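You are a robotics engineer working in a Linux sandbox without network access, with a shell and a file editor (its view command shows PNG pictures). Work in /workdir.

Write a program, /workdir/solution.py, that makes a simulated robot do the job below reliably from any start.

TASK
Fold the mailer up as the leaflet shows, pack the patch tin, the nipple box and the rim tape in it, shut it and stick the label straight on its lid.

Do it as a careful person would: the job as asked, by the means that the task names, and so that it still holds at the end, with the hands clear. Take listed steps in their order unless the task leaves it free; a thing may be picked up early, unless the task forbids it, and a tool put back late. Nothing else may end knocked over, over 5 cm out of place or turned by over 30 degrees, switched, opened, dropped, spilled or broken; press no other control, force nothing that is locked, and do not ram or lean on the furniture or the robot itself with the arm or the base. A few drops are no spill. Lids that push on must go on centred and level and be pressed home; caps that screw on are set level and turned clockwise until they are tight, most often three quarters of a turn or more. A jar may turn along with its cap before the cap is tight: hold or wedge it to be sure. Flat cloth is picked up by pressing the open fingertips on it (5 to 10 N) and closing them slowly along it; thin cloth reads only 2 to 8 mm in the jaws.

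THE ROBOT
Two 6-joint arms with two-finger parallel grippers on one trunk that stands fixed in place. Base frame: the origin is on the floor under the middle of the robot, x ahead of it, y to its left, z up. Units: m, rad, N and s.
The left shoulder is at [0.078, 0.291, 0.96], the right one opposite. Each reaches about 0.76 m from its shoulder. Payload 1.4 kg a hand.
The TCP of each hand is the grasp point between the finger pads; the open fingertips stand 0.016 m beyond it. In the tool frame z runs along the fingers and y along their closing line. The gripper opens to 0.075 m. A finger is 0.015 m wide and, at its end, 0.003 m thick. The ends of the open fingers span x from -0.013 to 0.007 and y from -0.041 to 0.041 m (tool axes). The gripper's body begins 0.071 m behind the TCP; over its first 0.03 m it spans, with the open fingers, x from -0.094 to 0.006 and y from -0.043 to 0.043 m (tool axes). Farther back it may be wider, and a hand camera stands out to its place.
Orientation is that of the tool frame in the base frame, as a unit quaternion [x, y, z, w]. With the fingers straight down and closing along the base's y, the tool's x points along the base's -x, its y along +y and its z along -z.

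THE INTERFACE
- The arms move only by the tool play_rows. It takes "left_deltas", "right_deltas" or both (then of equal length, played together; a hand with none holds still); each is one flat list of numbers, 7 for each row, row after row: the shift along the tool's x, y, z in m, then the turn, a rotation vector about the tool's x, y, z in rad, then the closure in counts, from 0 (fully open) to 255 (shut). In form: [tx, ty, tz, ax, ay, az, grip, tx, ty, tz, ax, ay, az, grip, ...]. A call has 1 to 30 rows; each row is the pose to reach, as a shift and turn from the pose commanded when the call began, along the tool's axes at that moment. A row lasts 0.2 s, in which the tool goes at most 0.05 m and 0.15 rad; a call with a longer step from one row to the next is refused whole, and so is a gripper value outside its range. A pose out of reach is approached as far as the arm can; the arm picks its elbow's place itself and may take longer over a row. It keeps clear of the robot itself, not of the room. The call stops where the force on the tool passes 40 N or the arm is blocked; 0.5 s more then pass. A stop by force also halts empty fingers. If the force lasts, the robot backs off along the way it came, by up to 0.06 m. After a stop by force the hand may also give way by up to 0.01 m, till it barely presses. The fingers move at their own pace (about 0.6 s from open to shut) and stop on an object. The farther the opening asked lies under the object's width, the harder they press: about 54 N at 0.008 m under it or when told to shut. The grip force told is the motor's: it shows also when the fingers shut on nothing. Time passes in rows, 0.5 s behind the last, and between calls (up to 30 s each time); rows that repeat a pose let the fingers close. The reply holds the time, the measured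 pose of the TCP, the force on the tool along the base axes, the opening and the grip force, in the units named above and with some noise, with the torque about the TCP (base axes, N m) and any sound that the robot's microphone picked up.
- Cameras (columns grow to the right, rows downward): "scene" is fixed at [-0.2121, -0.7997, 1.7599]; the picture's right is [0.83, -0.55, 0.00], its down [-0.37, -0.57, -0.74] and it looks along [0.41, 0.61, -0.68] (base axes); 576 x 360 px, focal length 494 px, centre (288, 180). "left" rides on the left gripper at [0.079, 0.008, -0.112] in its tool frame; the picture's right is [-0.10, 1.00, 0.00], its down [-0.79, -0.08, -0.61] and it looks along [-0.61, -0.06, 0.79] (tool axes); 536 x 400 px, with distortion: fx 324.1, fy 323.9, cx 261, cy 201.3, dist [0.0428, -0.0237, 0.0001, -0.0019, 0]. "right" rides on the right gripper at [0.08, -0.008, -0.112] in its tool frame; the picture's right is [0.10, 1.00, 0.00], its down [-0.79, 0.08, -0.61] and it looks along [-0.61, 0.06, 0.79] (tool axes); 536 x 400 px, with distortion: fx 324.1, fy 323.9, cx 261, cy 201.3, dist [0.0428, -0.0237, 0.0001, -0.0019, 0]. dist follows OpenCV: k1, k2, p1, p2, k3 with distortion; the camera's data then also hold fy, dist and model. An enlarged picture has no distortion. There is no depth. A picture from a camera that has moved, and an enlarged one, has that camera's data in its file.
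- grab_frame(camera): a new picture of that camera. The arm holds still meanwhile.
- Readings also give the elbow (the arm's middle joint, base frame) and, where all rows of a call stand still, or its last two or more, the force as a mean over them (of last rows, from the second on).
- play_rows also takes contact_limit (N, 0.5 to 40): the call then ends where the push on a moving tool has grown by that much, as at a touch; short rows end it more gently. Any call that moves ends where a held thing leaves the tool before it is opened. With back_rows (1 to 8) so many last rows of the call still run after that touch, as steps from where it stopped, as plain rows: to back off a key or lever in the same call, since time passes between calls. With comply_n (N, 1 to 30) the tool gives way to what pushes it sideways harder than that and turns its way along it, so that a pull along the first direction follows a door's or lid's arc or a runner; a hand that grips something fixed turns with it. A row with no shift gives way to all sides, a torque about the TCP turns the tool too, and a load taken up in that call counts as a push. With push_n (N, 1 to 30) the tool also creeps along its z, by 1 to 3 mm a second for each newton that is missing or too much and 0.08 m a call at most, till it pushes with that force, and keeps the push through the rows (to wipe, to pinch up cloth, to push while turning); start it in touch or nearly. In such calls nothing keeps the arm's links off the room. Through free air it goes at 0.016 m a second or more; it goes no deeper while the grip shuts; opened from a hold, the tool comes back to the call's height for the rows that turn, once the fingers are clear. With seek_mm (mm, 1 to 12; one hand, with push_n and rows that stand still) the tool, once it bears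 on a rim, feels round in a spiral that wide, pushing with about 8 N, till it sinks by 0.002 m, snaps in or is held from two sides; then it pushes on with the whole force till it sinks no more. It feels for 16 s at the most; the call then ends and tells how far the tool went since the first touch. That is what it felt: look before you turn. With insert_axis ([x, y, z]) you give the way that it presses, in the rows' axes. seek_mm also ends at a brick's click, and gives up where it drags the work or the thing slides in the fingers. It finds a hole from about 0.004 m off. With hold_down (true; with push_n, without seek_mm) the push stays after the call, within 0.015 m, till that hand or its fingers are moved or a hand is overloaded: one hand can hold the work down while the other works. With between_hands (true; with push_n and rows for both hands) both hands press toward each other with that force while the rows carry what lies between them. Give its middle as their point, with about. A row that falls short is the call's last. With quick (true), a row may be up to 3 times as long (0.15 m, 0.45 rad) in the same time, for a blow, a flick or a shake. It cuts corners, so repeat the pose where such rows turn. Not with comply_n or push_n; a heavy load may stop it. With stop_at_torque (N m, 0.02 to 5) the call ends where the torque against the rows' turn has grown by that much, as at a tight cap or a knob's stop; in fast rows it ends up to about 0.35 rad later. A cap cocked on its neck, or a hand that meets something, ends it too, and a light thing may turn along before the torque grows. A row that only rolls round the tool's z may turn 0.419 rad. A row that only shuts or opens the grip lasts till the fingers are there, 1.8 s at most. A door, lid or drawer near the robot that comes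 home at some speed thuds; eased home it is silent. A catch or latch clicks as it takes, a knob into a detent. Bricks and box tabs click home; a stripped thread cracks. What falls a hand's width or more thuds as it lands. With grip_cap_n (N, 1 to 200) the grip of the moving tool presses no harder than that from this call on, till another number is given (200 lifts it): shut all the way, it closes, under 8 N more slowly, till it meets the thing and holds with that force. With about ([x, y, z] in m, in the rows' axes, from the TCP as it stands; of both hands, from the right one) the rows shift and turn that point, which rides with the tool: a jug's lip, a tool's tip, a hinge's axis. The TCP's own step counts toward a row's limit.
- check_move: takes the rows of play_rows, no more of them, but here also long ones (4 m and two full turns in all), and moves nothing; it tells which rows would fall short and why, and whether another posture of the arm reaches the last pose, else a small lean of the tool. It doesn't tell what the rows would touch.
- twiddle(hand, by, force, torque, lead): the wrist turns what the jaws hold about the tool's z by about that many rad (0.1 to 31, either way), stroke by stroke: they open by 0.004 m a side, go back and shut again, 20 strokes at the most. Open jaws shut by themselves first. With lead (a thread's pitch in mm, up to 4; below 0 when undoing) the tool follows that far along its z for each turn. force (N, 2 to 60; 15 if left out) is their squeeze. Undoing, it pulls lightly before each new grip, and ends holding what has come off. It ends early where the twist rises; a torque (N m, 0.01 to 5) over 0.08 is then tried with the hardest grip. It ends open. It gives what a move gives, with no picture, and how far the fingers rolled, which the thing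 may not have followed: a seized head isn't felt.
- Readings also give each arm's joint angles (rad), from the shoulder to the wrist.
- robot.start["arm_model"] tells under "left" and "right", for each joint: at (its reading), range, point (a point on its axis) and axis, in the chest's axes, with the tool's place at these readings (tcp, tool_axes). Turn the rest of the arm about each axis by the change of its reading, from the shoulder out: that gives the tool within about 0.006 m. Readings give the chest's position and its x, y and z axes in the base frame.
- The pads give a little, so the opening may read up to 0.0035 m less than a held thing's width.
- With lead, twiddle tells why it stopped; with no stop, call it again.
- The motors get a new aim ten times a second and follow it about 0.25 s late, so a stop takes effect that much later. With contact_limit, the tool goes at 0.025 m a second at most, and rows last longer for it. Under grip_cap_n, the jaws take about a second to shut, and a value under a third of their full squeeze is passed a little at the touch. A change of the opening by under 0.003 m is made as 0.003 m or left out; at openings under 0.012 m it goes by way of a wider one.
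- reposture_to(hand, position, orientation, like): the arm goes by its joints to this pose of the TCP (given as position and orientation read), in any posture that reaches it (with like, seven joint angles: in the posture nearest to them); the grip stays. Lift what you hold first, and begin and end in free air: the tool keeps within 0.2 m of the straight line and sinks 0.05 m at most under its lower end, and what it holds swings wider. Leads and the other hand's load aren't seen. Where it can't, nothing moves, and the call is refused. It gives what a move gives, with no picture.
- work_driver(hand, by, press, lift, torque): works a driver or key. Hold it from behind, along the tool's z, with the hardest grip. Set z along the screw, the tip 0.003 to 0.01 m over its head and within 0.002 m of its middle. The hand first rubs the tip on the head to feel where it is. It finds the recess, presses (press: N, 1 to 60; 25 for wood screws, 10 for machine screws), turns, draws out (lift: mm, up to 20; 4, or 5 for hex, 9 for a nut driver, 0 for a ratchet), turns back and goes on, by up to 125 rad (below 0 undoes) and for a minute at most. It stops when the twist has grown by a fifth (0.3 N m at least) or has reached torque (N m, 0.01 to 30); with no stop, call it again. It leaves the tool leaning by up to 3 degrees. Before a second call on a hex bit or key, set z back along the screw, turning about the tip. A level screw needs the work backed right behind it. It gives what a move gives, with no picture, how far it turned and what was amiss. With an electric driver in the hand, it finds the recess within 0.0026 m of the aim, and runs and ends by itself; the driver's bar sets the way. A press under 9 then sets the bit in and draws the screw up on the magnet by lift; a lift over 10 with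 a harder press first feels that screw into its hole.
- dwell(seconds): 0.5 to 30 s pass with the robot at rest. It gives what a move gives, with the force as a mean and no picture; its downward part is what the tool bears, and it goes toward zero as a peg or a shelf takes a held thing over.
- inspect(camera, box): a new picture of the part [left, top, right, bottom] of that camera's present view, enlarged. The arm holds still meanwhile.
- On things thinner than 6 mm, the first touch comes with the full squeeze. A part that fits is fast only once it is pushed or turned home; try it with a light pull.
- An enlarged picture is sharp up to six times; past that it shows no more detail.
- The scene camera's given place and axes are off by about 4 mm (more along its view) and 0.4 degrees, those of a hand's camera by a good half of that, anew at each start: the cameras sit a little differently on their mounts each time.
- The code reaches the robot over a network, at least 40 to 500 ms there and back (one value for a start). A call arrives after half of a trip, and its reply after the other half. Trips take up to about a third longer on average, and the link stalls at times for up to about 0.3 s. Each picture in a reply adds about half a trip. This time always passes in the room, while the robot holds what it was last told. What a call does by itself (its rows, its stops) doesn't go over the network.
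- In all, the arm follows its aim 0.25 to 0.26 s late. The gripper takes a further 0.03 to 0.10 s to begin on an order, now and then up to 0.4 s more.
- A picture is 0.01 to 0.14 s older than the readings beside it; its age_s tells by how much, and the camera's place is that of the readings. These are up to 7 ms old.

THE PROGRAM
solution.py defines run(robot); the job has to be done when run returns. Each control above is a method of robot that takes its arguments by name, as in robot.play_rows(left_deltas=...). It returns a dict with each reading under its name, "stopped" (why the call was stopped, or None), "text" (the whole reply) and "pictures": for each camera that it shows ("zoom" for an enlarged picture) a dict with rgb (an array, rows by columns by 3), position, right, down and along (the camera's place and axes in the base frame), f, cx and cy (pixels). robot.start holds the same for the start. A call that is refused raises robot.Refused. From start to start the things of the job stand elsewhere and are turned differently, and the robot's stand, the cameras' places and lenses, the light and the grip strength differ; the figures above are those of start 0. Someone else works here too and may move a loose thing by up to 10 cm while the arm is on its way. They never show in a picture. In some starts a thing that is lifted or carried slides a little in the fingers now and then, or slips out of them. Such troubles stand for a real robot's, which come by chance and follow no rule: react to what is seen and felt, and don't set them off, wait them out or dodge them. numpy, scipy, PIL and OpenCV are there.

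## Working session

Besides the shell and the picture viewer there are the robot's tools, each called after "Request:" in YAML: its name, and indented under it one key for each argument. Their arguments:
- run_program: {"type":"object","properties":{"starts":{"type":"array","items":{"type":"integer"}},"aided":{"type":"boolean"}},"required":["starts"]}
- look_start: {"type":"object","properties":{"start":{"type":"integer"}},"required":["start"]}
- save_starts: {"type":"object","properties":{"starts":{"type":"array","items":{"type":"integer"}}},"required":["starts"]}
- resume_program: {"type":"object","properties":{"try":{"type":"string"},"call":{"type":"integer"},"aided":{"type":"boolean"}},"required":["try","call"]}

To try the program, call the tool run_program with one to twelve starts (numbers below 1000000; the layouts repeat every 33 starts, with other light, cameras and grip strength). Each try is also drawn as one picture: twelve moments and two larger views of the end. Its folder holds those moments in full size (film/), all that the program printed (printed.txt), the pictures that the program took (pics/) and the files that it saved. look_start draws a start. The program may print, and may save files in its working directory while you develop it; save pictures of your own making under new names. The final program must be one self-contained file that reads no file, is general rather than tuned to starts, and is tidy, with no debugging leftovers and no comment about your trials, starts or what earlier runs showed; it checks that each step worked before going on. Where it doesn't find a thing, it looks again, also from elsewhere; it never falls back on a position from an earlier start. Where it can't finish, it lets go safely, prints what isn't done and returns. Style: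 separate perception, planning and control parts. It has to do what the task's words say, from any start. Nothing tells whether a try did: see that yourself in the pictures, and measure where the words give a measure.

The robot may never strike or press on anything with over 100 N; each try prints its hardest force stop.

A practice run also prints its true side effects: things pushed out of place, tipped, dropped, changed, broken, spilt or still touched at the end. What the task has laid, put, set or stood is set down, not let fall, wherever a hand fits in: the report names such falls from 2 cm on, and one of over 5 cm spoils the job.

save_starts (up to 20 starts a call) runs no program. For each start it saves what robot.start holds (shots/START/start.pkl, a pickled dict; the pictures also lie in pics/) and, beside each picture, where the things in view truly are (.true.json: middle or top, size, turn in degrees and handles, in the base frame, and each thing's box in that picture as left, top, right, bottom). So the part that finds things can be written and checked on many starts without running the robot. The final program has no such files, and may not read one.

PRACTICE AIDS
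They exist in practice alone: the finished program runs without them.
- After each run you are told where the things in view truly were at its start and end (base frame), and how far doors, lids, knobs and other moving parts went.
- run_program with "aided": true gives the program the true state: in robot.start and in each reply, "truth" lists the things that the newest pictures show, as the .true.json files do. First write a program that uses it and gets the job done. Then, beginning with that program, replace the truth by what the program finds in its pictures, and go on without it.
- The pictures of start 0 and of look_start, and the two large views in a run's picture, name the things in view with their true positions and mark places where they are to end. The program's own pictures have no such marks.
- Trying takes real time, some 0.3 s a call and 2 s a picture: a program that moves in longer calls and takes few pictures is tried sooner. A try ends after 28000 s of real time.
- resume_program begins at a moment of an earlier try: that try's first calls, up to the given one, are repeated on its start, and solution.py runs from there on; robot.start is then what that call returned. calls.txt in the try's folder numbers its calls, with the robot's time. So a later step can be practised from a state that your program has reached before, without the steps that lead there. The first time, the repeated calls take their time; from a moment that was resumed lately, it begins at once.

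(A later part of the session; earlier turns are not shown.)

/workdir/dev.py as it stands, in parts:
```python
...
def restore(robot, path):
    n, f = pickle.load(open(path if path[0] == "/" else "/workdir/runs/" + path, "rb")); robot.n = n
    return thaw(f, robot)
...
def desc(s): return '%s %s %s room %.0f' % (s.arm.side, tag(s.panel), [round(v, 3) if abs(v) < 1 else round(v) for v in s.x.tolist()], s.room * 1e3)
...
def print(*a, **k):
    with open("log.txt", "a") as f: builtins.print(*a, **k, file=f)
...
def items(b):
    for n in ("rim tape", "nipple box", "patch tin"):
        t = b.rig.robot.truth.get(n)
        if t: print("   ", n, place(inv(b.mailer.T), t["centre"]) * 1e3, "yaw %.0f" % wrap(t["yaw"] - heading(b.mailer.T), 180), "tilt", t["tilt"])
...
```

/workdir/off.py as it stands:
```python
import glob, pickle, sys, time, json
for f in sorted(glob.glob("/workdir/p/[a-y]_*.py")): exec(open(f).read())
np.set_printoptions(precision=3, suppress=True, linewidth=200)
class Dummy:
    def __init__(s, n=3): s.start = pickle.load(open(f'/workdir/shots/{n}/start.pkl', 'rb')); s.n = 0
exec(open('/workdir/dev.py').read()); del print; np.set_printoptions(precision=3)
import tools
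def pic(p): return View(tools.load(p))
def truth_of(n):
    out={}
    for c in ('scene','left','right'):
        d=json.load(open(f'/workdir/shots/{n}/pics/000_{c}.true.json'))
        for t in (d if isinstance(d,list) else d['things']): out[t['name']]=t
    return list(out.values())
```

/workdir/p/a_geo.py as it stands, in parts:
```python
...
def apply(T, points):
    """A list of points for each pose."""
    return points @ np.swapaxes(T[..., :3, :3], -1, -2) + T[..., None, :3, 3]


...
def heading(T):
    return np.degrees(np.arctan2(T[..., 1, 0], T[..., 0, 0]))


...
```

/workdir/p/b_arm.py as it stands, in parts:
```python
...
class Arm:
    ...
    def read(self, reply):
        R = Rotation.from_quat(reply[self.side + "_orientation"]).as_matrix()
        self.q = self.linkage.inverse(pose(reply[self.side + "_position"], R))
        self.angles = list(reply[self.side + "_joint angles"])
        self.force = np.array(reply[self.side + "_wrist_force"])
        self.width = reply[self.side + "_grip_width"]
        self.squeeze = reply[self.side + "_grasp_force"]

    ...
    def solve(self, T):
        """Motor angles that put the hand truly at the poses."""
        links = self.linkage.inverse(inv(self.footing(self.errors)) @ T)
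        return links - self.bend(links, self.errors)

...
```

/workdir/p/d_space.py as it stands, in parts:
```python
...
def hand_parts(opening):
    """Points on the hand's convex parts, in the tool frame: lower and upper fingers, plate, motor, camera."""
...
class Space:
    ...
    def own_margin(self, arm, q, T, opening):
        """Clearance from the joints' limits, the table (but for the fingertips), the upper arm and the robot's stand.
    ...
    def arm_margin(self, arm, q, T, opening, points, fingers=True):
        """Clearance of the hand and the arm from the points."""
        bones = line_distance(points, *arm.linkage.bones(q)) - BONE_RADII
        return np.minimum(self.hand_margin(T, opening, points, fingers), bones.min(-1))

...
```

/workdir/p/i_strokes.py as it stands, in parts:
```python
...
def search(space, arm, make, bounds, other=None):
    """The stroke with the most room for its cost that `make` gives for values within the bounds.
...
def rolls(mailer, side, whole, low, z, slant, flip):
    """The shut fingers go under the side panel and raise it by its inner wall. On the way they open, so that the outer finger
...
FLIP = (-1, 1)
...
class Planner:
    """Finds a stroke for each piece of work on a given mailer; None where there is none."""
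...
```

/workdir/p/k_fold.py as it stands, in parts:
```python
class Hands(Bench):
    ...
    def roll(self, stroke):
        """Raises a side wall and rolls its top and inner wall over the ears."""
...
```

```bash
cd /workdir && export OMP_NUM_THREADS=1 OPENBLAS_NUM_THREADS=1 && grep "^scout\|^driver" runs/093_start18/log.txt | cut -c1-200; cat > t_s.py <<'EOF'
exec(open('off.py').read())
import cProfile, pstats
b=restore(Dummy(), "093_start18/s38.pkl"); b.planner=Planner(b.space,b.rig.arms)
print({k:(v.min(0),v.max(0)) for k,v in b.space.things.items() if k in ('feeder','driver')}, b.label[:3,3], heading(b.label))
arm=b.rig.left; m=b.mailer
st=rolls(m,-1,True,44,np.array([-0.005]),np.array([-35.]),np.array([-0.4]))
for stage,T,o,shape in st.stations[:3]:
    q=arm.solve(T); print(stage, T[0,:3,3], T[0,:3,2], {k:round(float(b.space.arm_margin(arm,q,T,o,v)[0])*1e3) for k,v in b.space.things.items() if k in ('feeder','driver')}, b.space.own_margin(arm,q,T,o), q)
    print([ (apply(T[0],p).min(0), apply(T[0],p).max(0)) for p in hand_parts(0)[4:]] if stage=='in' else '')
b=restore(Dummy(), "093_start22/s31.pkl"); b.planner=Planner(b.space,b.rig.arms); m=b.mailer
print({k:(v.min(0),v.max(0)) for k,v in b.space.things.items() if k in ('feeder','tray')})
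pr=cProfile.Profile(); pr.enable()
t=time.time(); s=b.planner.roll(m,-1); print(s and desc(s), time.time()-t)
pr.disable(); pstats.Stats(pr).sort_stats('tottime').print_stats(12)
makers=[partial(rolls,m,-1,True,low) for low in (44,52)]
for mk in makers: print(desc(search(b.space,b.rig.left,mk,[(-0.03,0.03),(-40,40),FLIP])))
EOF
python3 t_s.py | cut -c1-330 | grep -v '^$'
```

```text
scout rim tape [(array([ 541.4, -254.8]), 0.5), (array([ 542.1, -256.2]), 1.75)]
scout nipple box [(array([ 469.3, -265.9]), 1.63), (array([ 470.9, -266. ]), 1.58)]
scout patch tin [(array([ 398.8, -281.1]), 1.49)]
scout label [(array([416. , 400.7]), 0.69), (array([417.6, 405.4]), 1.62), (array([419.1, 407.2]), 1.55)]
driver [470.2 578.4 730. ] 3.0
{'feeder': (array([0.384, 0.339, 0.73 ]), array([0.517, 0.467, 0.805])), 'driver': (array([0.433, 0.541, 0.73 ]), array([0.508, 1.023, 1.12 ]))} [0.418 0.405 0.805] -93.91117235167931
in [0.343 0.317 0.751] [ 0.611 -0.459 -0.646] {'feeder': 8, 'driver': 119} [0.013] [[ 0.505  0.553  2.366 -0.209  0.771  0.015]]
[(array([0.282, 0.309, 0.762]), array([0.382, 0.43 , 0.877])), (array([0.238, 0.36 , 0.819]), array([0.334, 0.448, 0.916])), (array([0.181, 0.308, 0.761]), array([0.293, 0.401, 0.858]))]
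under [0.345 0.286 0.751] [ 0.611 -0.459 -0.646] {'feeder': 4, 'driver': 134} [0.017] [[ 0.381  0.555  2.434 -0.379  0.711 -0.132]]
lift [0.346 0.283 0.755] [ 0.611 -0.459 -0.646] {'feeder': 6, 'driver': 139} [0.017] [[ 0.368  0.529  2.442 -0.37   0.704 -0.146]]
{'feeder': (array([0.348, 0.203, 0.73 ]), array([0.516, 0.37 , 0.805])), 'tray': (array([ 0.433, -0.583,  0.742]), array([ 0.679, -0.334,  0.742]))}
None 3.540759563446045
         1217483 function calls (1212027 primitive calls) in 3.541 seconds
   Ordered by: internal time
   List reduced from 212 to 12 due to restriction <12>
   ncalls  tottime  percall  cumtime  percall filename:lineno(function)
      558    1.032    0.002    1.233    0.002 <string>:32(line_distance)
    16690    0.504    0.000    0.504    0.000 {method 'reduce' of 'numpy.ufunc' objects}
      558    0.233    0.000    0.396    0.001 <string>:23(body_distance)
     4987    0.217    0.000    0.224    0.000 <string>:89(apply)
      342    0.139    0.000    0.222    0.001 <string>:15(finger_distance)
     1264    0.055    0.000    0.399    0.000 <string>:42(forward)
     9221    0.050    0.000    0.058    0.000 <string>:55(rot)
      232    0.050    0.000    0.562    0.002 <string>:79(own_margin)
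left iL [-0.027, -40, -0.163] room -8
left iL [-0.027, -40, -0.039] room -8
```

```bash
cd /workdir && ls -lt t_*.py | head -8 | awk '{print $9,$5}' | tr '\n' ' '; grep -l "relocate\|planned" t_*.py; cat t_c.py | head -40; sed -n '/^def tucks/,/^def bent_corner\|^def labellings/p' p/i_strokes.py; sed -n '/^def grips/,/^def holds/p' p/i_strokes.py; cat p/b_arm.py | sed -n '1,153p'
```

```text
t_s.py 1230 t_r.py 916 t_a.py 2012 t_b.py 644 t_q.py 626 t_l.py 647 t_o.py 471 t_p.py 674 exec(open('/workdir/off.py').read())
b=restore(Dummy(),'028_start3/placed.pkl'); L,R=b.rig.arms; b.space.things={}
for a in (L,R): a.aim_q=a.solve(pose([0.22,0.42*a.sign,0.99],axes(-EZ,-EX)))
def M(x,y,yaw,ang={}): return Mailer(shift(x,y,0.7315)@turn(EZ,yaw-90.)).bent(ang)
POSES=[(0.36,0,0),(0.38,0,0),(0.33,0.05,-12),(0.36,0.09,3),(0.37,0.05,6),(0.35,0.04,-9)]
def why(options,arms=None,top=2):
    for arm in arms or (L,R):
        res=[]
        for st in options:
            tot=np.ones(len(st.stations[0][1])); parts=[]
            for stage,T,op,sh in st.stations:
                q=arm.solve(T); card=sh.parted(st.touched)[1]; card=card[card[:,2]>0.735]
                p=np.stack([arm.linkage.room(q)*0.12,b.space.own_margin(arm,q,T,op),b.space.arm_margin(arm,q,T,op,card),b.space.arm_margin(arm,q,T,op,sh.parted(st.touched)[0],False)]); parts.append(p)
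            parts=np.array(parts); tot=parts.min((0,1))
            for i in np.argsort(-tot)[:top]: res.append((tot[i],st,i,parts[:,:,i]))
        for t,st,i,p in sorted(res,key=lambda r:-r[0])[:top]:
            k,j=np.unravel_index(p.argmin(),p.shape); q=arm.solve(st.stations[k][1][i]); lim=np.minimum(q-arm.linkage.limits[:,0],arm.linkage.limits[:,1]-q); lim[2]=min(lim[2],(q[2]-.25)/2); lim[4]-=.15
            print('    ',arm.side,tag(st.touched[0]),(np.array([g[i] for g in st.grips])).round() if hasattr(st,'grips') else i,'%.0f'%(t*1e3),['joint%d'%lim.argmin(),'table/stand','card','touched'][j],'at',st.stations[k][0],show(st.stations[k][3])[12:], '| mins',(p.min(0)*1e3).round())
b.planner=PL=Planner(b.space,b.rig.arms); b.space.front=0.2
def say(f,*a):
    t0=time.time(); s=f(*a)
    print('  ',desc(s) if s else 'none','| '+desc(s.hold) if s and s.hold else '','%.1fs'%(time.time()-t0)); return s
def near(st,i,arm):
    for stage,T,op,sh in st.stations:
        best=(9,)
        for n in PANELS:
            if n in st.touched: continue
            P=sh.parted([n])[0]; P=P[P[:,2]>0.735]
            if not len(P): continue
            l=apply(inv(T[i]),P); d=np.minimum(body_distance(l,op),finger_distance(l,op)); k=d.argmin()
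            if d[k]<best[0]: best=(d[k],tag(n),(l[k]*1e3).round(),(place(inv(sh.T),P[k])*1e3).round())
        print(stage,'%.0f'%(best[0]*1e3),best[1:],'tip',(place(inv(sh.T)@T[i],TIP)*1e3).round())
def why(make,bounds,arm,other=None):
    s=search(b.space,arm,make,bounds,other); explain(s,other); return s
def explain(s,other=None):
    arm=s.arm; rows=[]
    for stage,T,op,sh in zip(s.stages,s.poses,s.openings,s.shapes):
        q=arm.solve(T); lim=np.minimum(q-arm.linkage.limits[:,0],arm.linkage.limits[:,1]-q); lim[2]=min(lim[2],(q[2]-.25)/2); lim[4]-=.15
        c=[(arm.linkage.room(q)*0.12-1e-6,'joint%d'%lim.argmin()),(b.space.own_margin(arm,q,T,op),'own')]
        for n in PANELS:
def tucks(mailer, z, slant, flip):
    """One fingertip leads the creased flap down and the lid with it, till the other comes to bear on the lid. Together they
    take the flap in behind the front wall. Then the first lets go and the second pushes the lid shut."""
    C, strokes = mailer.crease("lid"), Strokes(["lid", "flap"], np.abs(z) * 0.2 + np.abs(slant) * 0.0002)
    for lid, flap, tilt in ((0, 0, 0), (12, 68, 0), (20, 84, 0), (27, 100, -3), (33, 117, -5), (49, 117, 11), (65, 117, 27)):
        shape = mailer.bent({"lid": max(lid, mailer["lid"]), "flap": max(flap, mailer["flap"])})
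        corner, normal = outer_face(shape, C, "flap", 0.04), vec(-sind(shape["lid"]), cosd(shape["lid"]))
        tilt += max(0, shape["lid"] - max(lid, 30))
        opening = min(0.06, (normal @ corner + CARD / 2) / cosd(shape["lid"] - tilt) + 0.0004 * (117 - flap))
        T = C @ prod(*corner, tilt, opening / 2, z, slant, flip)
        if not lid:
            strokes.add("in", shift(z=0.03) @ T, opening, mailer)
        strokes.add("over" if flap < 100 else "pinch", T, opening, shape)
    reach = (corner + opening * vec(sind(tilt), -cosd(tilt))) @ vec(cosd(lid), sind(lid))
    for lid, flap, tilt, opening in ((67, 104, 14, 0.054), (70, 102, 5, 0.068), (80, 96, 0, 0.068), (90, 90, 0, 0.068)):
        shape = mailer.bent({"lid": lid, "flap": flap})
        T = C @ prod(*outer_face(shape, C, "lid", reach), tilt, -opening / 2, z, slant, flip)
        strokes.add("shut", T, opening, shape)
    strokes.add("out", shift(z=0.04) @ T, opening, shape)
    return strokes


def carries(mailer, spare, goal, spins, spin, along, slant, lean, tilt):
    """The jaws take a spare across its sides, turned by one of the `spins` from its x, and set it down at the goal, where they
    close along x and the hand leans toward -y. They may lean aside as they take it, and tilt it on an edge as they set it down."""
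    spin = spin if spare.round else np.array(spins)[(spin / 360 * len(spins)).astype(int) % len(spins)]
    width = np.where(spin % 180 == 0, *spare.size[:2])
    R = axes(vec(0, sind(slant), -cosd(slant)), -EY)
    height = 0.004 + 0.0055 * sind(slant) + width / 2 * np.abs(sind(lean))
    grip, wide = shift(z=height) @ pose(vec(0, along, 0) - R @ TIP, R), min(OPEN, spare.size[1 if spins == (90, 270) else 0] + 0.018)
    pick = spare.T @ turn(EZ, spin) @ shift(z=height) @ turn(EY, lean) @ shift(z=-height) @ grip
    edge = shift(np.sign(tilt) * width / 2)
    down = goal @ edge @ turn(EY, tilt) @ inv(edge) @ grip
    nudge, rise = pose(spare.nudge * goal[:3, 1]), shift(z=0.095)
    strokes = Strokes([None], 0.0003 * np.abs(lean) + 0.00015 * np.abs(tilt) + 0.2 * np.abs(along) + 0.0003 * (slant - 35).clip(0))
    for stage, T, opening in (("in", shift(z=0.045) @ pick, wide), ("pick", pick, wide), ("lift", rise @ pick, width.max()),
                              ("above", pose(-0.04 * goal[:3, 1]) @ rise @ down, width.max()), ("down", rise @ nudge @ down, width.max()),
                              ("down", shift(z=0.05) @ nudge @ down, width.max()), ("down", shift(z=0.004) @ nudge @ down, width.max()),
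                              ("set", down, width.max() + 0.005), ("out", rise @ down, width.max() + 0.005)):
        strokes.add(stage, T, opening, mailer)
    return strokes


def labellings(mailer, label, side, way, across, deep, tilt, roll, laid_tilt, laid_roll, flip):
def grips(mailer, wall, shapes, z, slant, flip):
    """The jaws take the front wall or a finished side wall from above and keep it through the shapes."""
    single = wall == "front"
    touched = [wall] if single else [(part, wall[1]) for part in ("outer", "top", "inner", "front ear", "back ear")]
    strokes = Strokes(touched, np.abs(slant) * 0.0001 + ((np.abs(z) < 0.028) if single else (np.abs(z) > 0.04)))
    grip = shift(y=0 if single else PANELS["top", 1].length / 2) @ clasp(0.048, z, slant, flip)
    strokes.add("in", mailer.frame(wall) @ shift(0.04) @ grip, 0.036, mailer)
    strokes.add("over", mailer.frame(wall) @ grip, 0.036, mailer)
    for shape in shapes:
        strokes.add("there", shape.frame(wall) @ grip, 0.01, shape)
    strokes.add("out", shape.frame(wall) @ shift(0.04) @ grip, 0.036, shape)
    return strokes


def presses(shapes, x, y, way, slant, flip, opening=0.07):
    """Both open fingertips come down on card that lies flat, either side of (x, y), and stay on it through the shapes."""
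    lying = [name for name in PANELS if all(abs(shape[crease]) < 3 for shape in shapes for crease in lineage(name))]
    spot = shift(x, y, CARD / 2) @ turn(EZ, way)
    soles = apply(spot, grid((-0.045, -0.033, 0.033, 0.045), (-0.012, 0.012), [0]).T)
    borne = np.any([inside(PANELS[name].shape, apply(inv(PANELS[name].flat), soles)[..., [0, 2]]) for name in lying], 0).all(1)
    local = spot @ turn(EX, 90) @ prod(0, 0, 90, 0, 0, slant, flip)
    strokes = Strokes(["base"], ~borne + 0.03 * np.hypot(x, y) + np.abs(slant) * 0.0002)
    strokes.add("in", shift(z=0.04) @ shapes[0].T @ local, opening, shapes[0])
    for shape in shapes:
        strokes.add("down", shape.T @ local, opening, shape)
    return strokes


def holds(shapes, line, x, y, *rest):

# ---------------------------------------------------------------- model of the arms

JOINTS = [0, 1, 3, 4, 5, 6]
OPEN = 75 * MM
TIP = np.array([1, 0, 16]) * MM

# An arm's errors: joint zeros, camera mount (shift, turn), foot shift, foot tilt.
ERROR_MEAN = np.array([0, -6, 5, 7, 0, 0, 0.3, 0, 3.4, 2, 1, 0, 4, 0, -1.5, 0, -17]) / 1000
ERROR_MIRRORED = np.array([-2, 0, 0, 0, 2, 5, 0, 0, 0, 0, 0, 0, 0, 0.7, 0, 10, 0]) / 1000
ERROR_SPREAD = np.array([15, 12, 10, 35, 40, 40, 2.2, 2.2, 2.7, 4, 4, 4, 4, 3, 3, 5, 5]) / 1000
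FLEX = np.array([1.0, 0.2, 13.5, 15, -10]) / 1000
MASSES = np.array([1.2, 0.9, 0.4, 0.4, 0.8])
BONE_RADII = np.array([40, 40, 44, 38, 36, 32]) * MM
STIFFNESS = np.array([250, 220, 95, 18, 13, 10])


class Linkage:
    """Closed-form kinematics. Angles: swing, lift, elbow, wrist pitch, wrist side, roll."""

    def __init__(self, model, chest):
        points = apply(chest, np.array(model["point"])[JOINTS])
        ways = unit(np.array(model["axis"])[JOINTS] @ chest[:3, :3].T)
        u, _, vt = np.linalg.svd(np.array(model["tool_axes"]).T)
        tool = chest @ pose(model["tcp"], u @ vt)
        along = np.linalg.lstsq(np.stack([ways[4], -ways[5]], 1), points[5] - points[4], rcond=None)[0][0]
        wrist = points[4] + along * ways[4]
        self.wrist = place(inv(tool), wrist)
        self.foot = points[0]
        self.shoulder = np.array([norm((points[1] - points[0])[:2]), points[1][2]])
        self.links = norm(np.array([points[2] - points[1], points[3] - points[2], wrist - points[3]]))
        mirror = np.sign(ways[0][2])
        signs = np.array([mirror, 1, 1, 1, mirror, mirror])
        zeros = np.array([0, 0, 0.24, -0.24, np.pi / 2, 0])
        self.limits = np.sort((np.array(model["range"])[JOINTS] - zeros[:, None]) * signs[:, None], 1)

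    @staticmethod
    def plane(swing):
        ahead = vec(np.cos(swing), np.sin(swing), 0)
        return ahead, np.cross(EZ, ahead), lambda a: np.sin(a)[..., None] * ahead + np.cos(a)[..., None] * EZ

    def forward(self, q):
        """The tool's pose; the places of shoulder, elbow, knuckle and wrist; the axes of the last five joints."""
        ahead, left, along = self.plane(q[..., 0])
        pitches = np.cumsum(q[..., 1:4], -1)
        joints = [self.foot * [1, 1, 0] + self.shoulder[0] * ahead + self.shoulder[1] * EZ]
        for i in range(3):
            joints.append(joints[-1] + self.links[i] * along(pitches[..., i]))
        across = along(pitches[..., 2] + np.pi / 2)
        z = np.cos(q[..., 4:5]) * along(pitches[..., 2]) - np.sin(q[..., 4:5]) * left
        R = axes(z, np.cos(q[..., 5:]) * across + np.sin(q[..., 5:]) * np.cross(z, across))
        return pose(joints[3] - R @ self.wrist, R), np.stack(joints, -2), np.stack([left, left, left, across, z], -2)

    def bones(self, q):
        """Both ends of upper arm, elbow, forearm, knuckle, wrist motor and hand motor; BONE_RADII tells how thick they are."""
        T, joints, ways = self.forward(q)
        shoulder, elbow, knuckle, wrist = np.moveaxis(joints, -2, 0)
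        line = unit(knuckle - elbow)
        corner = elbow + 0.014 * line + 0.058 * np.cross(line, ways[..., 0, :])
        return (np.stack([shoulder, elbow, corner, knuckle, wrist, wrist], -2),
                np.stack([elbow, corner, knuckle, wrist, wrist - 0.07 * ways[..., 3, :], wrist + 0.05 * T[..., :3, 2]], -2))

    def inverse(self, T):
        """Angles for the poses; one that is too far gets an elbow angle below zero."""
        x, z, wrist = T[..., :3, 0], T[..., :3, 2], place(T, self.wrist)
        swing = np.arctan2(wrist[..., 1] - self.foot[1], wrist[..., 0] - self.foot[0])
        ahead, left, along = self.plane(swing)
        pitch = np.arctan2(dot(z, ahead), z[..., 2]) % (2 * np.pi)
        span = wrist - self.links[2] * along(pitch) - self.foot * [1, 1, 0] - self.shoulder[0] * ahead - self.shoulder[1] * EZ
        upper, lower = self.links[:2]
        cosine = (dot(span, span) - upper ** 2 - lower ** 2) / (2 * upper * lower)
        elbow = np.arccos(np.clip(cosine, -1, 1))
        lift = (np.arctan2(dot(span, ahead), span[..., 2]) + 1) % (2 * np.pi) - 1
        lift = lift - np.arctan2(lower * np.sin(elbow), upper + lower * np.cos(elbow))
        across = along(pitch + np.pi / 2)
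        return vec(swing, lift, elbow - np.maximum(cosine - 1, 0), pitch - lift - elbow,
                   -np.arcsin(np.clip(dot(z, left), -1, 1)), np.arctan2(dot(np.cross(across, x), z), dot(across, x)))

    def room(self, q):
        """How far (rad) the postures stay from the limits and from a stretched elbow or a wrist turned square."""
        room = np.minimum(q - self.limits[:, 0], self.limits[:, 1] - q)
        room[..., 2] = np.minimum(room[..., 2], (q[..., 2] - 0.25) / 2)
        room[..., 4] -= 0.15
        return room.min(-1)


class Arm:
    """One arm: what it was told, what it reads, and where its hand truly is."""

    def __init__(self, side, start):
        self.side = side
        self.sign = 1 if side == "left" else -1
        self.linkage = Linkage(start["arm_model"][side], pose(start["chest position"], np.array(start["chest axes"]).T))
        self.errors = self.usual_errors()
        self.mount = None
        self.read(start)
        self.aim_q = self.q
        self.opening = OPEN
        self.trail = []
        self.load = None

    def usual_errors(self):
        return ERROR_MEAN + self.sign * ERROR_MIRRORED

    def read(self, reply):
        R = Rotation.from_quat(reply[self.side + "_orientation"]).as_matrix()
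        self.q = self.linkage.inverse(pose(reply[self.side + "_position"], R))
        self.angles = list(reply[self.side + "_joint angles"])
        self.force = np.array(reply[self.side + "_wrist_force"])
        self.width = reply[self.side + "_grip_width"]
        self.squeeze = reply[self.side + "_grasp_force"]

    def bend(self, q, errors):
        """What the links' angles have beyond the motors' readings."""
        T, joints, ways = self.linkage.forward(q)
        hand = place(T, self.linkage.wrist + [0.02, 0, 0.05])[..., None, :]
        centres = np.concatenate([(joints[..., :2, :] + joints[..., 1:3, :]) / 2, joints[..., 2:, :], hand], -2)
        moments = np.cumsum((centres * MASSES[:, None])[..., ::-1, :], -2)[..., ::-1, :]
        levers = moments - np.cumsum(MASSES[::-1])[::-1, None] * joints[..., [0, 1, 2, 3, 3], :]
        sag = FLEX * -9.81 * np.cross(ways, levers)[..., 2]
        return errors[:6] + np.concatenate([0 * sag[..., :1], sag], -1)

    def footing(self, errors):
        R, foot = rot([errors[15], errors[16], 0]), self.linkage.foot
        return pose(foot - R @ foot + errors[12:15], R)

    def true(self, q, errors=None):
        errors = self.errors if errors is None else errors
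        return self.footing(errors) @ self.linkage.forward(q + self.bend(q, errors))[0]

    def camera(self, q, errors=None):
        errors = self.errors if errors is None else errors
        return self.true(q, errors) @ self.mount @ twist(errors[6:12])

    def solve(self, T):
        """Motor angles that put the hand truly at the poses."""
        links = self.linkage.inverse(inv(self.footing(self.errors)) @ T)
        return links - self.bend(links, self.errors)

    def pushing(self, T, force, point=TIP):
        """The aims that make a point of the hand push with this force while it is held up at the poses."""
        q = self.solve(T)
        near = place(self.linkage.forward(q[..., None, :] + 1e-6 * np.eye(7, 6))[0], np.asarray(point)[..., None, :])
        return self.true(q + dot(near[..., :6, :] - near[..., 6:, :], np.asarray(force)[..., None, :]) / 1e-6 / STIFFNESS)

    @property
    def at(self):
        return self.true(self.q)

    @property
    def aim(self):
        return self.true(self.aim_q)
```

```bash
cd /workdir && for d in runs/093_start* runs/089_start*; do echo -n "${d#runs/} "; grep -B1 -A2 '== roll_sides' $d/log.txt | grep -v "^==\|^roll" | sed -E 's/.*at [0-9.,-]+ (front.*) 0\.[0-9]+.*/\1/; s/.*before: true/ ->/; s/ at .*//' | tr '\n' ' ' | cut -c1-170; echo; done | grep -v '^$'; grep -c . runs/093_start*/log.txt | head -0; for d in runs/093_start*; do echo -n "${d#runs/}: "; grep -o '^\(shove\|pinch\|sweep\|lead\|roll\|crimp\|tuck\|transfer\|peel\|tap\) [a-z]* [a-zA-Z]*\|^TROUBLE .*' $d/log.txt | awk '{printf "%s ", ($1=="TROUBLE") ? "!" $2 $3 $4 $5 $6 : substr($1,1,2) ":" $3}' | sed 's/le:front/CARRY/g; s/sh:base/SHOVE/g; s/:None//g'; echo; done
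```

```text
093_start12 front=85 back=81 feR=87 beR=83 tR=6 iR=-5 feL=87 beL=86 tL=5 iL=-6  -> front=82 feR=89 beR=88 oR=86 tR=47 iR=2 feL=81 beL=81 
093_start13 front=84 back=82 feR=85 beR=83 iR=-4 feL=86 beL=84 iL=-5  -> front=79 feR=88 beR=88 oR=83 tR=56 feL=82 beL=80 
093_start15 front=90 back=80 lid=-3 feR=85 beR=86 feL=85 beL=86 tL=5 iL=-5  -> front=84 feR=89 beR=89 oR=89 tR=29 iR=13 feL=80 beL=81 
093_start16 front=87 back=80 lid=-4 feR=84 beR=81 feL=85 beL=83  -> front=80 feR=88 beR=88 oR=85 tR=52 iR=2 feL=80 beL=80 
093_start17 front=85 back=81 feR=88 beR=87 iR=-4 feL=86 beL=86  -> front=82 feR=89 beR=88 oR=86 tR=48 iR=3 feL=80 beL=81 
093_start18 front=85 back=80 feR=89 beR=84 iR=-6 feL=84 beL=82 iL=-5  -> front=80 feR=88 beR=88 oR=86 tR=47 feL=79 beL=78 
093_start19 front=86 back=82 lid=-3 feR=87 beR=83 tR=4 iR=-3 feL=84 beL=84 iL=-4  -> front=81 feR=88 beR=88 oR=85 tR=49 iR=3 feL=80 beL=80 
093_start2 front=87 back=82 feR=83 beR=84 iR=-6 feL=83 beL=76 iL=-6  -> front=81 feR=89 beR=88 oR=86 tR=52 feL=81 beL=80 
093_start20 front=90 back=75 feR=82 beR=83 tR=5 iR=-8 feL=87 beL=82 tL=5 iL=-7  -> front=80 feR=89 beR=88 oR=86 tR=50 iR=-2 feL=82 beL=78 
093_start22 front=87 back=84 feR=82 beR=88 tR=4 iR=-6 feL=84 beL=84 iL=-4  -> front=80 feR=89 beR=89 oR=87 tR=51 iR=-4 feL=80 beL=80 
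093_start5 front=88 back=78 lid=-3 feR=83 beR=84 tR=4 iR=-4 feL=87 beL=85 tL=3 iL=-3  -> front=82 feR=89 beR=89 oR=89 tR=35 iR=7 feL=82 beL=81 
093_start9 front=88 back=81 feR=78 beR=77 feL=79 beL=79 iL=-9  -> front=80 feR=88 beR=88 oR=84 tR=54 feL=80 beL=82 
089_start1 front=90 back=81 feR=81 beR=76 tR=5 iR=-6 feL=87 beL=86  -> front=90 feR=90 beR=90 oR=90 tR=28 iR=12 feL=81 beL=81 
089_start11 front=84 back=77 feR=89 beR=87 tR=4 iR=-8 feL=89 beL=86 iL=-6  -> front=80 feR=89 beR=89 oR=87 tR=48 iR=-3 feL=82 beL=82 
089_start12 front=86 back=76 lid=-4 flap=5 feR=86 beR=83 tR=5 iR=-5 feL=91 beL=85 iL=-3  -> front=82 feR=88 beR=88 oR=84 tR=49 iR=4 feL=86 beL=80 
089_start13 
089_start14 front=80 back=78 lid=-3 feR=88 beR=85 feL=86 beL=87 iL=-3  -> front=82 feR=89 beR=89 oR=87 tR=40 iR=5 feL=84 beL=83 
089_start2 
089_start3 front=88 back=81 feR=88 beR=85 tR=3 iR=-4 feL=89 beL=85 tL=4 iL=-3  -> front=81 feR=89 beR=89 oR=86 tR=46 feL=83 beL=80 
089_start5 front=89 back=83 feR=84 beR=85 iR=-3 feL=87 beL=84  -> front=82 feR=89 beR=88 oR=86 tR=50 iR=4 feL=82 beL=80 
089_start6 front=79 back=81 flap=-4 feR=84 beR=83 feL=86 beL=84  -> front=80 feR=88 beR=88 oR=86 tR=54 feL=79 beL=79 
089_start7 front=89 back=81 feR=84 beR=83 iR=-4 feL=87 beL=85 iL=-4  -> front=81 feR=89 beR=88 oR=86 tR=49 feL=80 beL=80 
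089_start8 front=87 back=81 feR=85 beR=83 tR=4 iR=-5 feL=87 beL=85 iL=-4  -> front=81 feR=89 beR=89 oR=87 tR=47 feL=82 beL=80 
089_start9 front=87 back=79 feR=85 beR=78 iR=-3 feL=84 beL=83 tL=4 iL=-9  -> front=85 feR=89 beR=89 oR=87 tR=32 iR=14 feL=84 beL=82 
093_start12: SHOVE pi:front sw:front sw:front sw:front sw:front CARRY pi:beL le:beL le:beL sw:beL sw:beR CARRY sw:feL sw:feR ro:iR ro:iR ro:iR !stoppedinrow2(right ro:iR ro:iR ro:iR 
093_start13: pi:front pi:front pi:front pi:front pi:front pi:front pi:front sw:front CARRY pi:beR le:beR le:beR CARRY le:beR sw:beL sw:beR sw:feL sw:feR ro:iR ro:iR !stoppedinrow1(right ro:iR CARRY ro:iL tr tr tr !stoppedinrow6(right tr !stoppedinrow6(right tr le:wR cr:wR le:wL cr:wL CARRY CARRY le:flap tu:lid pe ta:lid 
093_start15: pi:front sw:front CARRY CARRY pi:beR le:beR le:beR le:beR CARRY sw:beL sw:beR sw:feL sw:feR ro:iR ro:iR !therighthandfallsshort ro:iR !stoppedinrow7(right CARRY ro:iL ro:iL ro:iL ro:iL !thereisnoplaceon 
093_start16: pi:front sw:front CARRY pi:beL le:beL le:beL CARRY le:beL sw:beL sw:beR sw:feL CARRY sw:feR ro:iR ro:iR ro:iL tr tr tr le:wR cr:wR le:wL cr:wL CARRY le:flap tu:lid pe ta:lid 
093_start17: pi:front sw:front CARRY pi:beL le:beL le:beL le:beL sw:beL sw:beR CARRY sw:feL sw:feR ro:iR ro:iR CARRY ro:iL tr tr tr le:wR cr:wR le:wL cr:wL CARRY CARRY le:flap tu:lid pe ta:lid 
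093_start18: pi:front sw:front sw:front sw:front sw:front CARRY pi:beR pi:beR le:beR le:beR CARRY le:beR sw:beL CARRY sw:beR sw:feL sw:feR ro:iR ro:iR ro:iL !stoppedinrow1(left ro:iL !stoppedinrow1(left CARRY ro:iL tr tr tr le:wR cr:wR le:wL cr:wL CARRY le:flap tu:lid pe ta:lid 
093_start19: pi:front sw:front CARRY pi:beL le:beL le:beL le:beL sw:beL sw:beR sw:feL sw:feR ro:iR CARRY ro:iR CARRY ro:iL !thereisnoplaceon 
093_start2: pi:front sw:front CARRY pi:beR le:beR le:beR CARRY le:beR sw:beL !therighthandfallsshort CARRY sw:beL sw:beR sw:feL sw:feR ro:iR ro:iR ro:iL !stoppedinrow2(left !thereisnoplaceon 
093_start20: pi:front !stoppedinrow2(left sw:front CARRY pi:beR le:beR le:beR CARRY le:beR CARRY sw:beL sw:beR sw:feL sw:feR ro:iR ro:iR ro:iL tr tr !thenippleboxhasbeen tr !stoppedinrow1(right tr !thenippleboxisnot tr tr le:wR cr:wR le:wL cr:wL CARRY le:flap tu:lid pe ta:lid !themailerhasbeenmoved ta:lid 
093_start22: pi:front sw:front CARRY pi:beR le:beR le:beR le:beR sw:beL CARRY sw:beL sw:beR sw:feL sw:feR ro:iR ro:iR !thereisnoplaceon 
093_start5: pi:front sw:front CARRY CARRY pi:beL le:beL le:beL CARRY CARRY CARRY le:beL sw:beL CARRY sw:beR sw:feL sw:feR ro:iR ro:iR CARRY ro:iL !stoppedinrow1(left ro:iL tr tr tr le:wR cr:wR le:wL cr:wL CARRY le:flap tu:lid pe ta:lid !themailerhasbeenmoved ta:lid !themailerhasbeenmoved ta:lid !themailerhasbeenmoved 
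093_start9: pi:front sw:front sw:front CARRY pi:beR le:beR le:beR le:beR sw:beL !therighthandfallsshort CARRY sw:beL CARRY sw:beR sw:feL sw:feR ro:iR ro:iR CARRY ro:iL tr tr tr le:wR cr:wR le:wL cr:wL CARRY le:flap tu:lid pe ta:lid 
```

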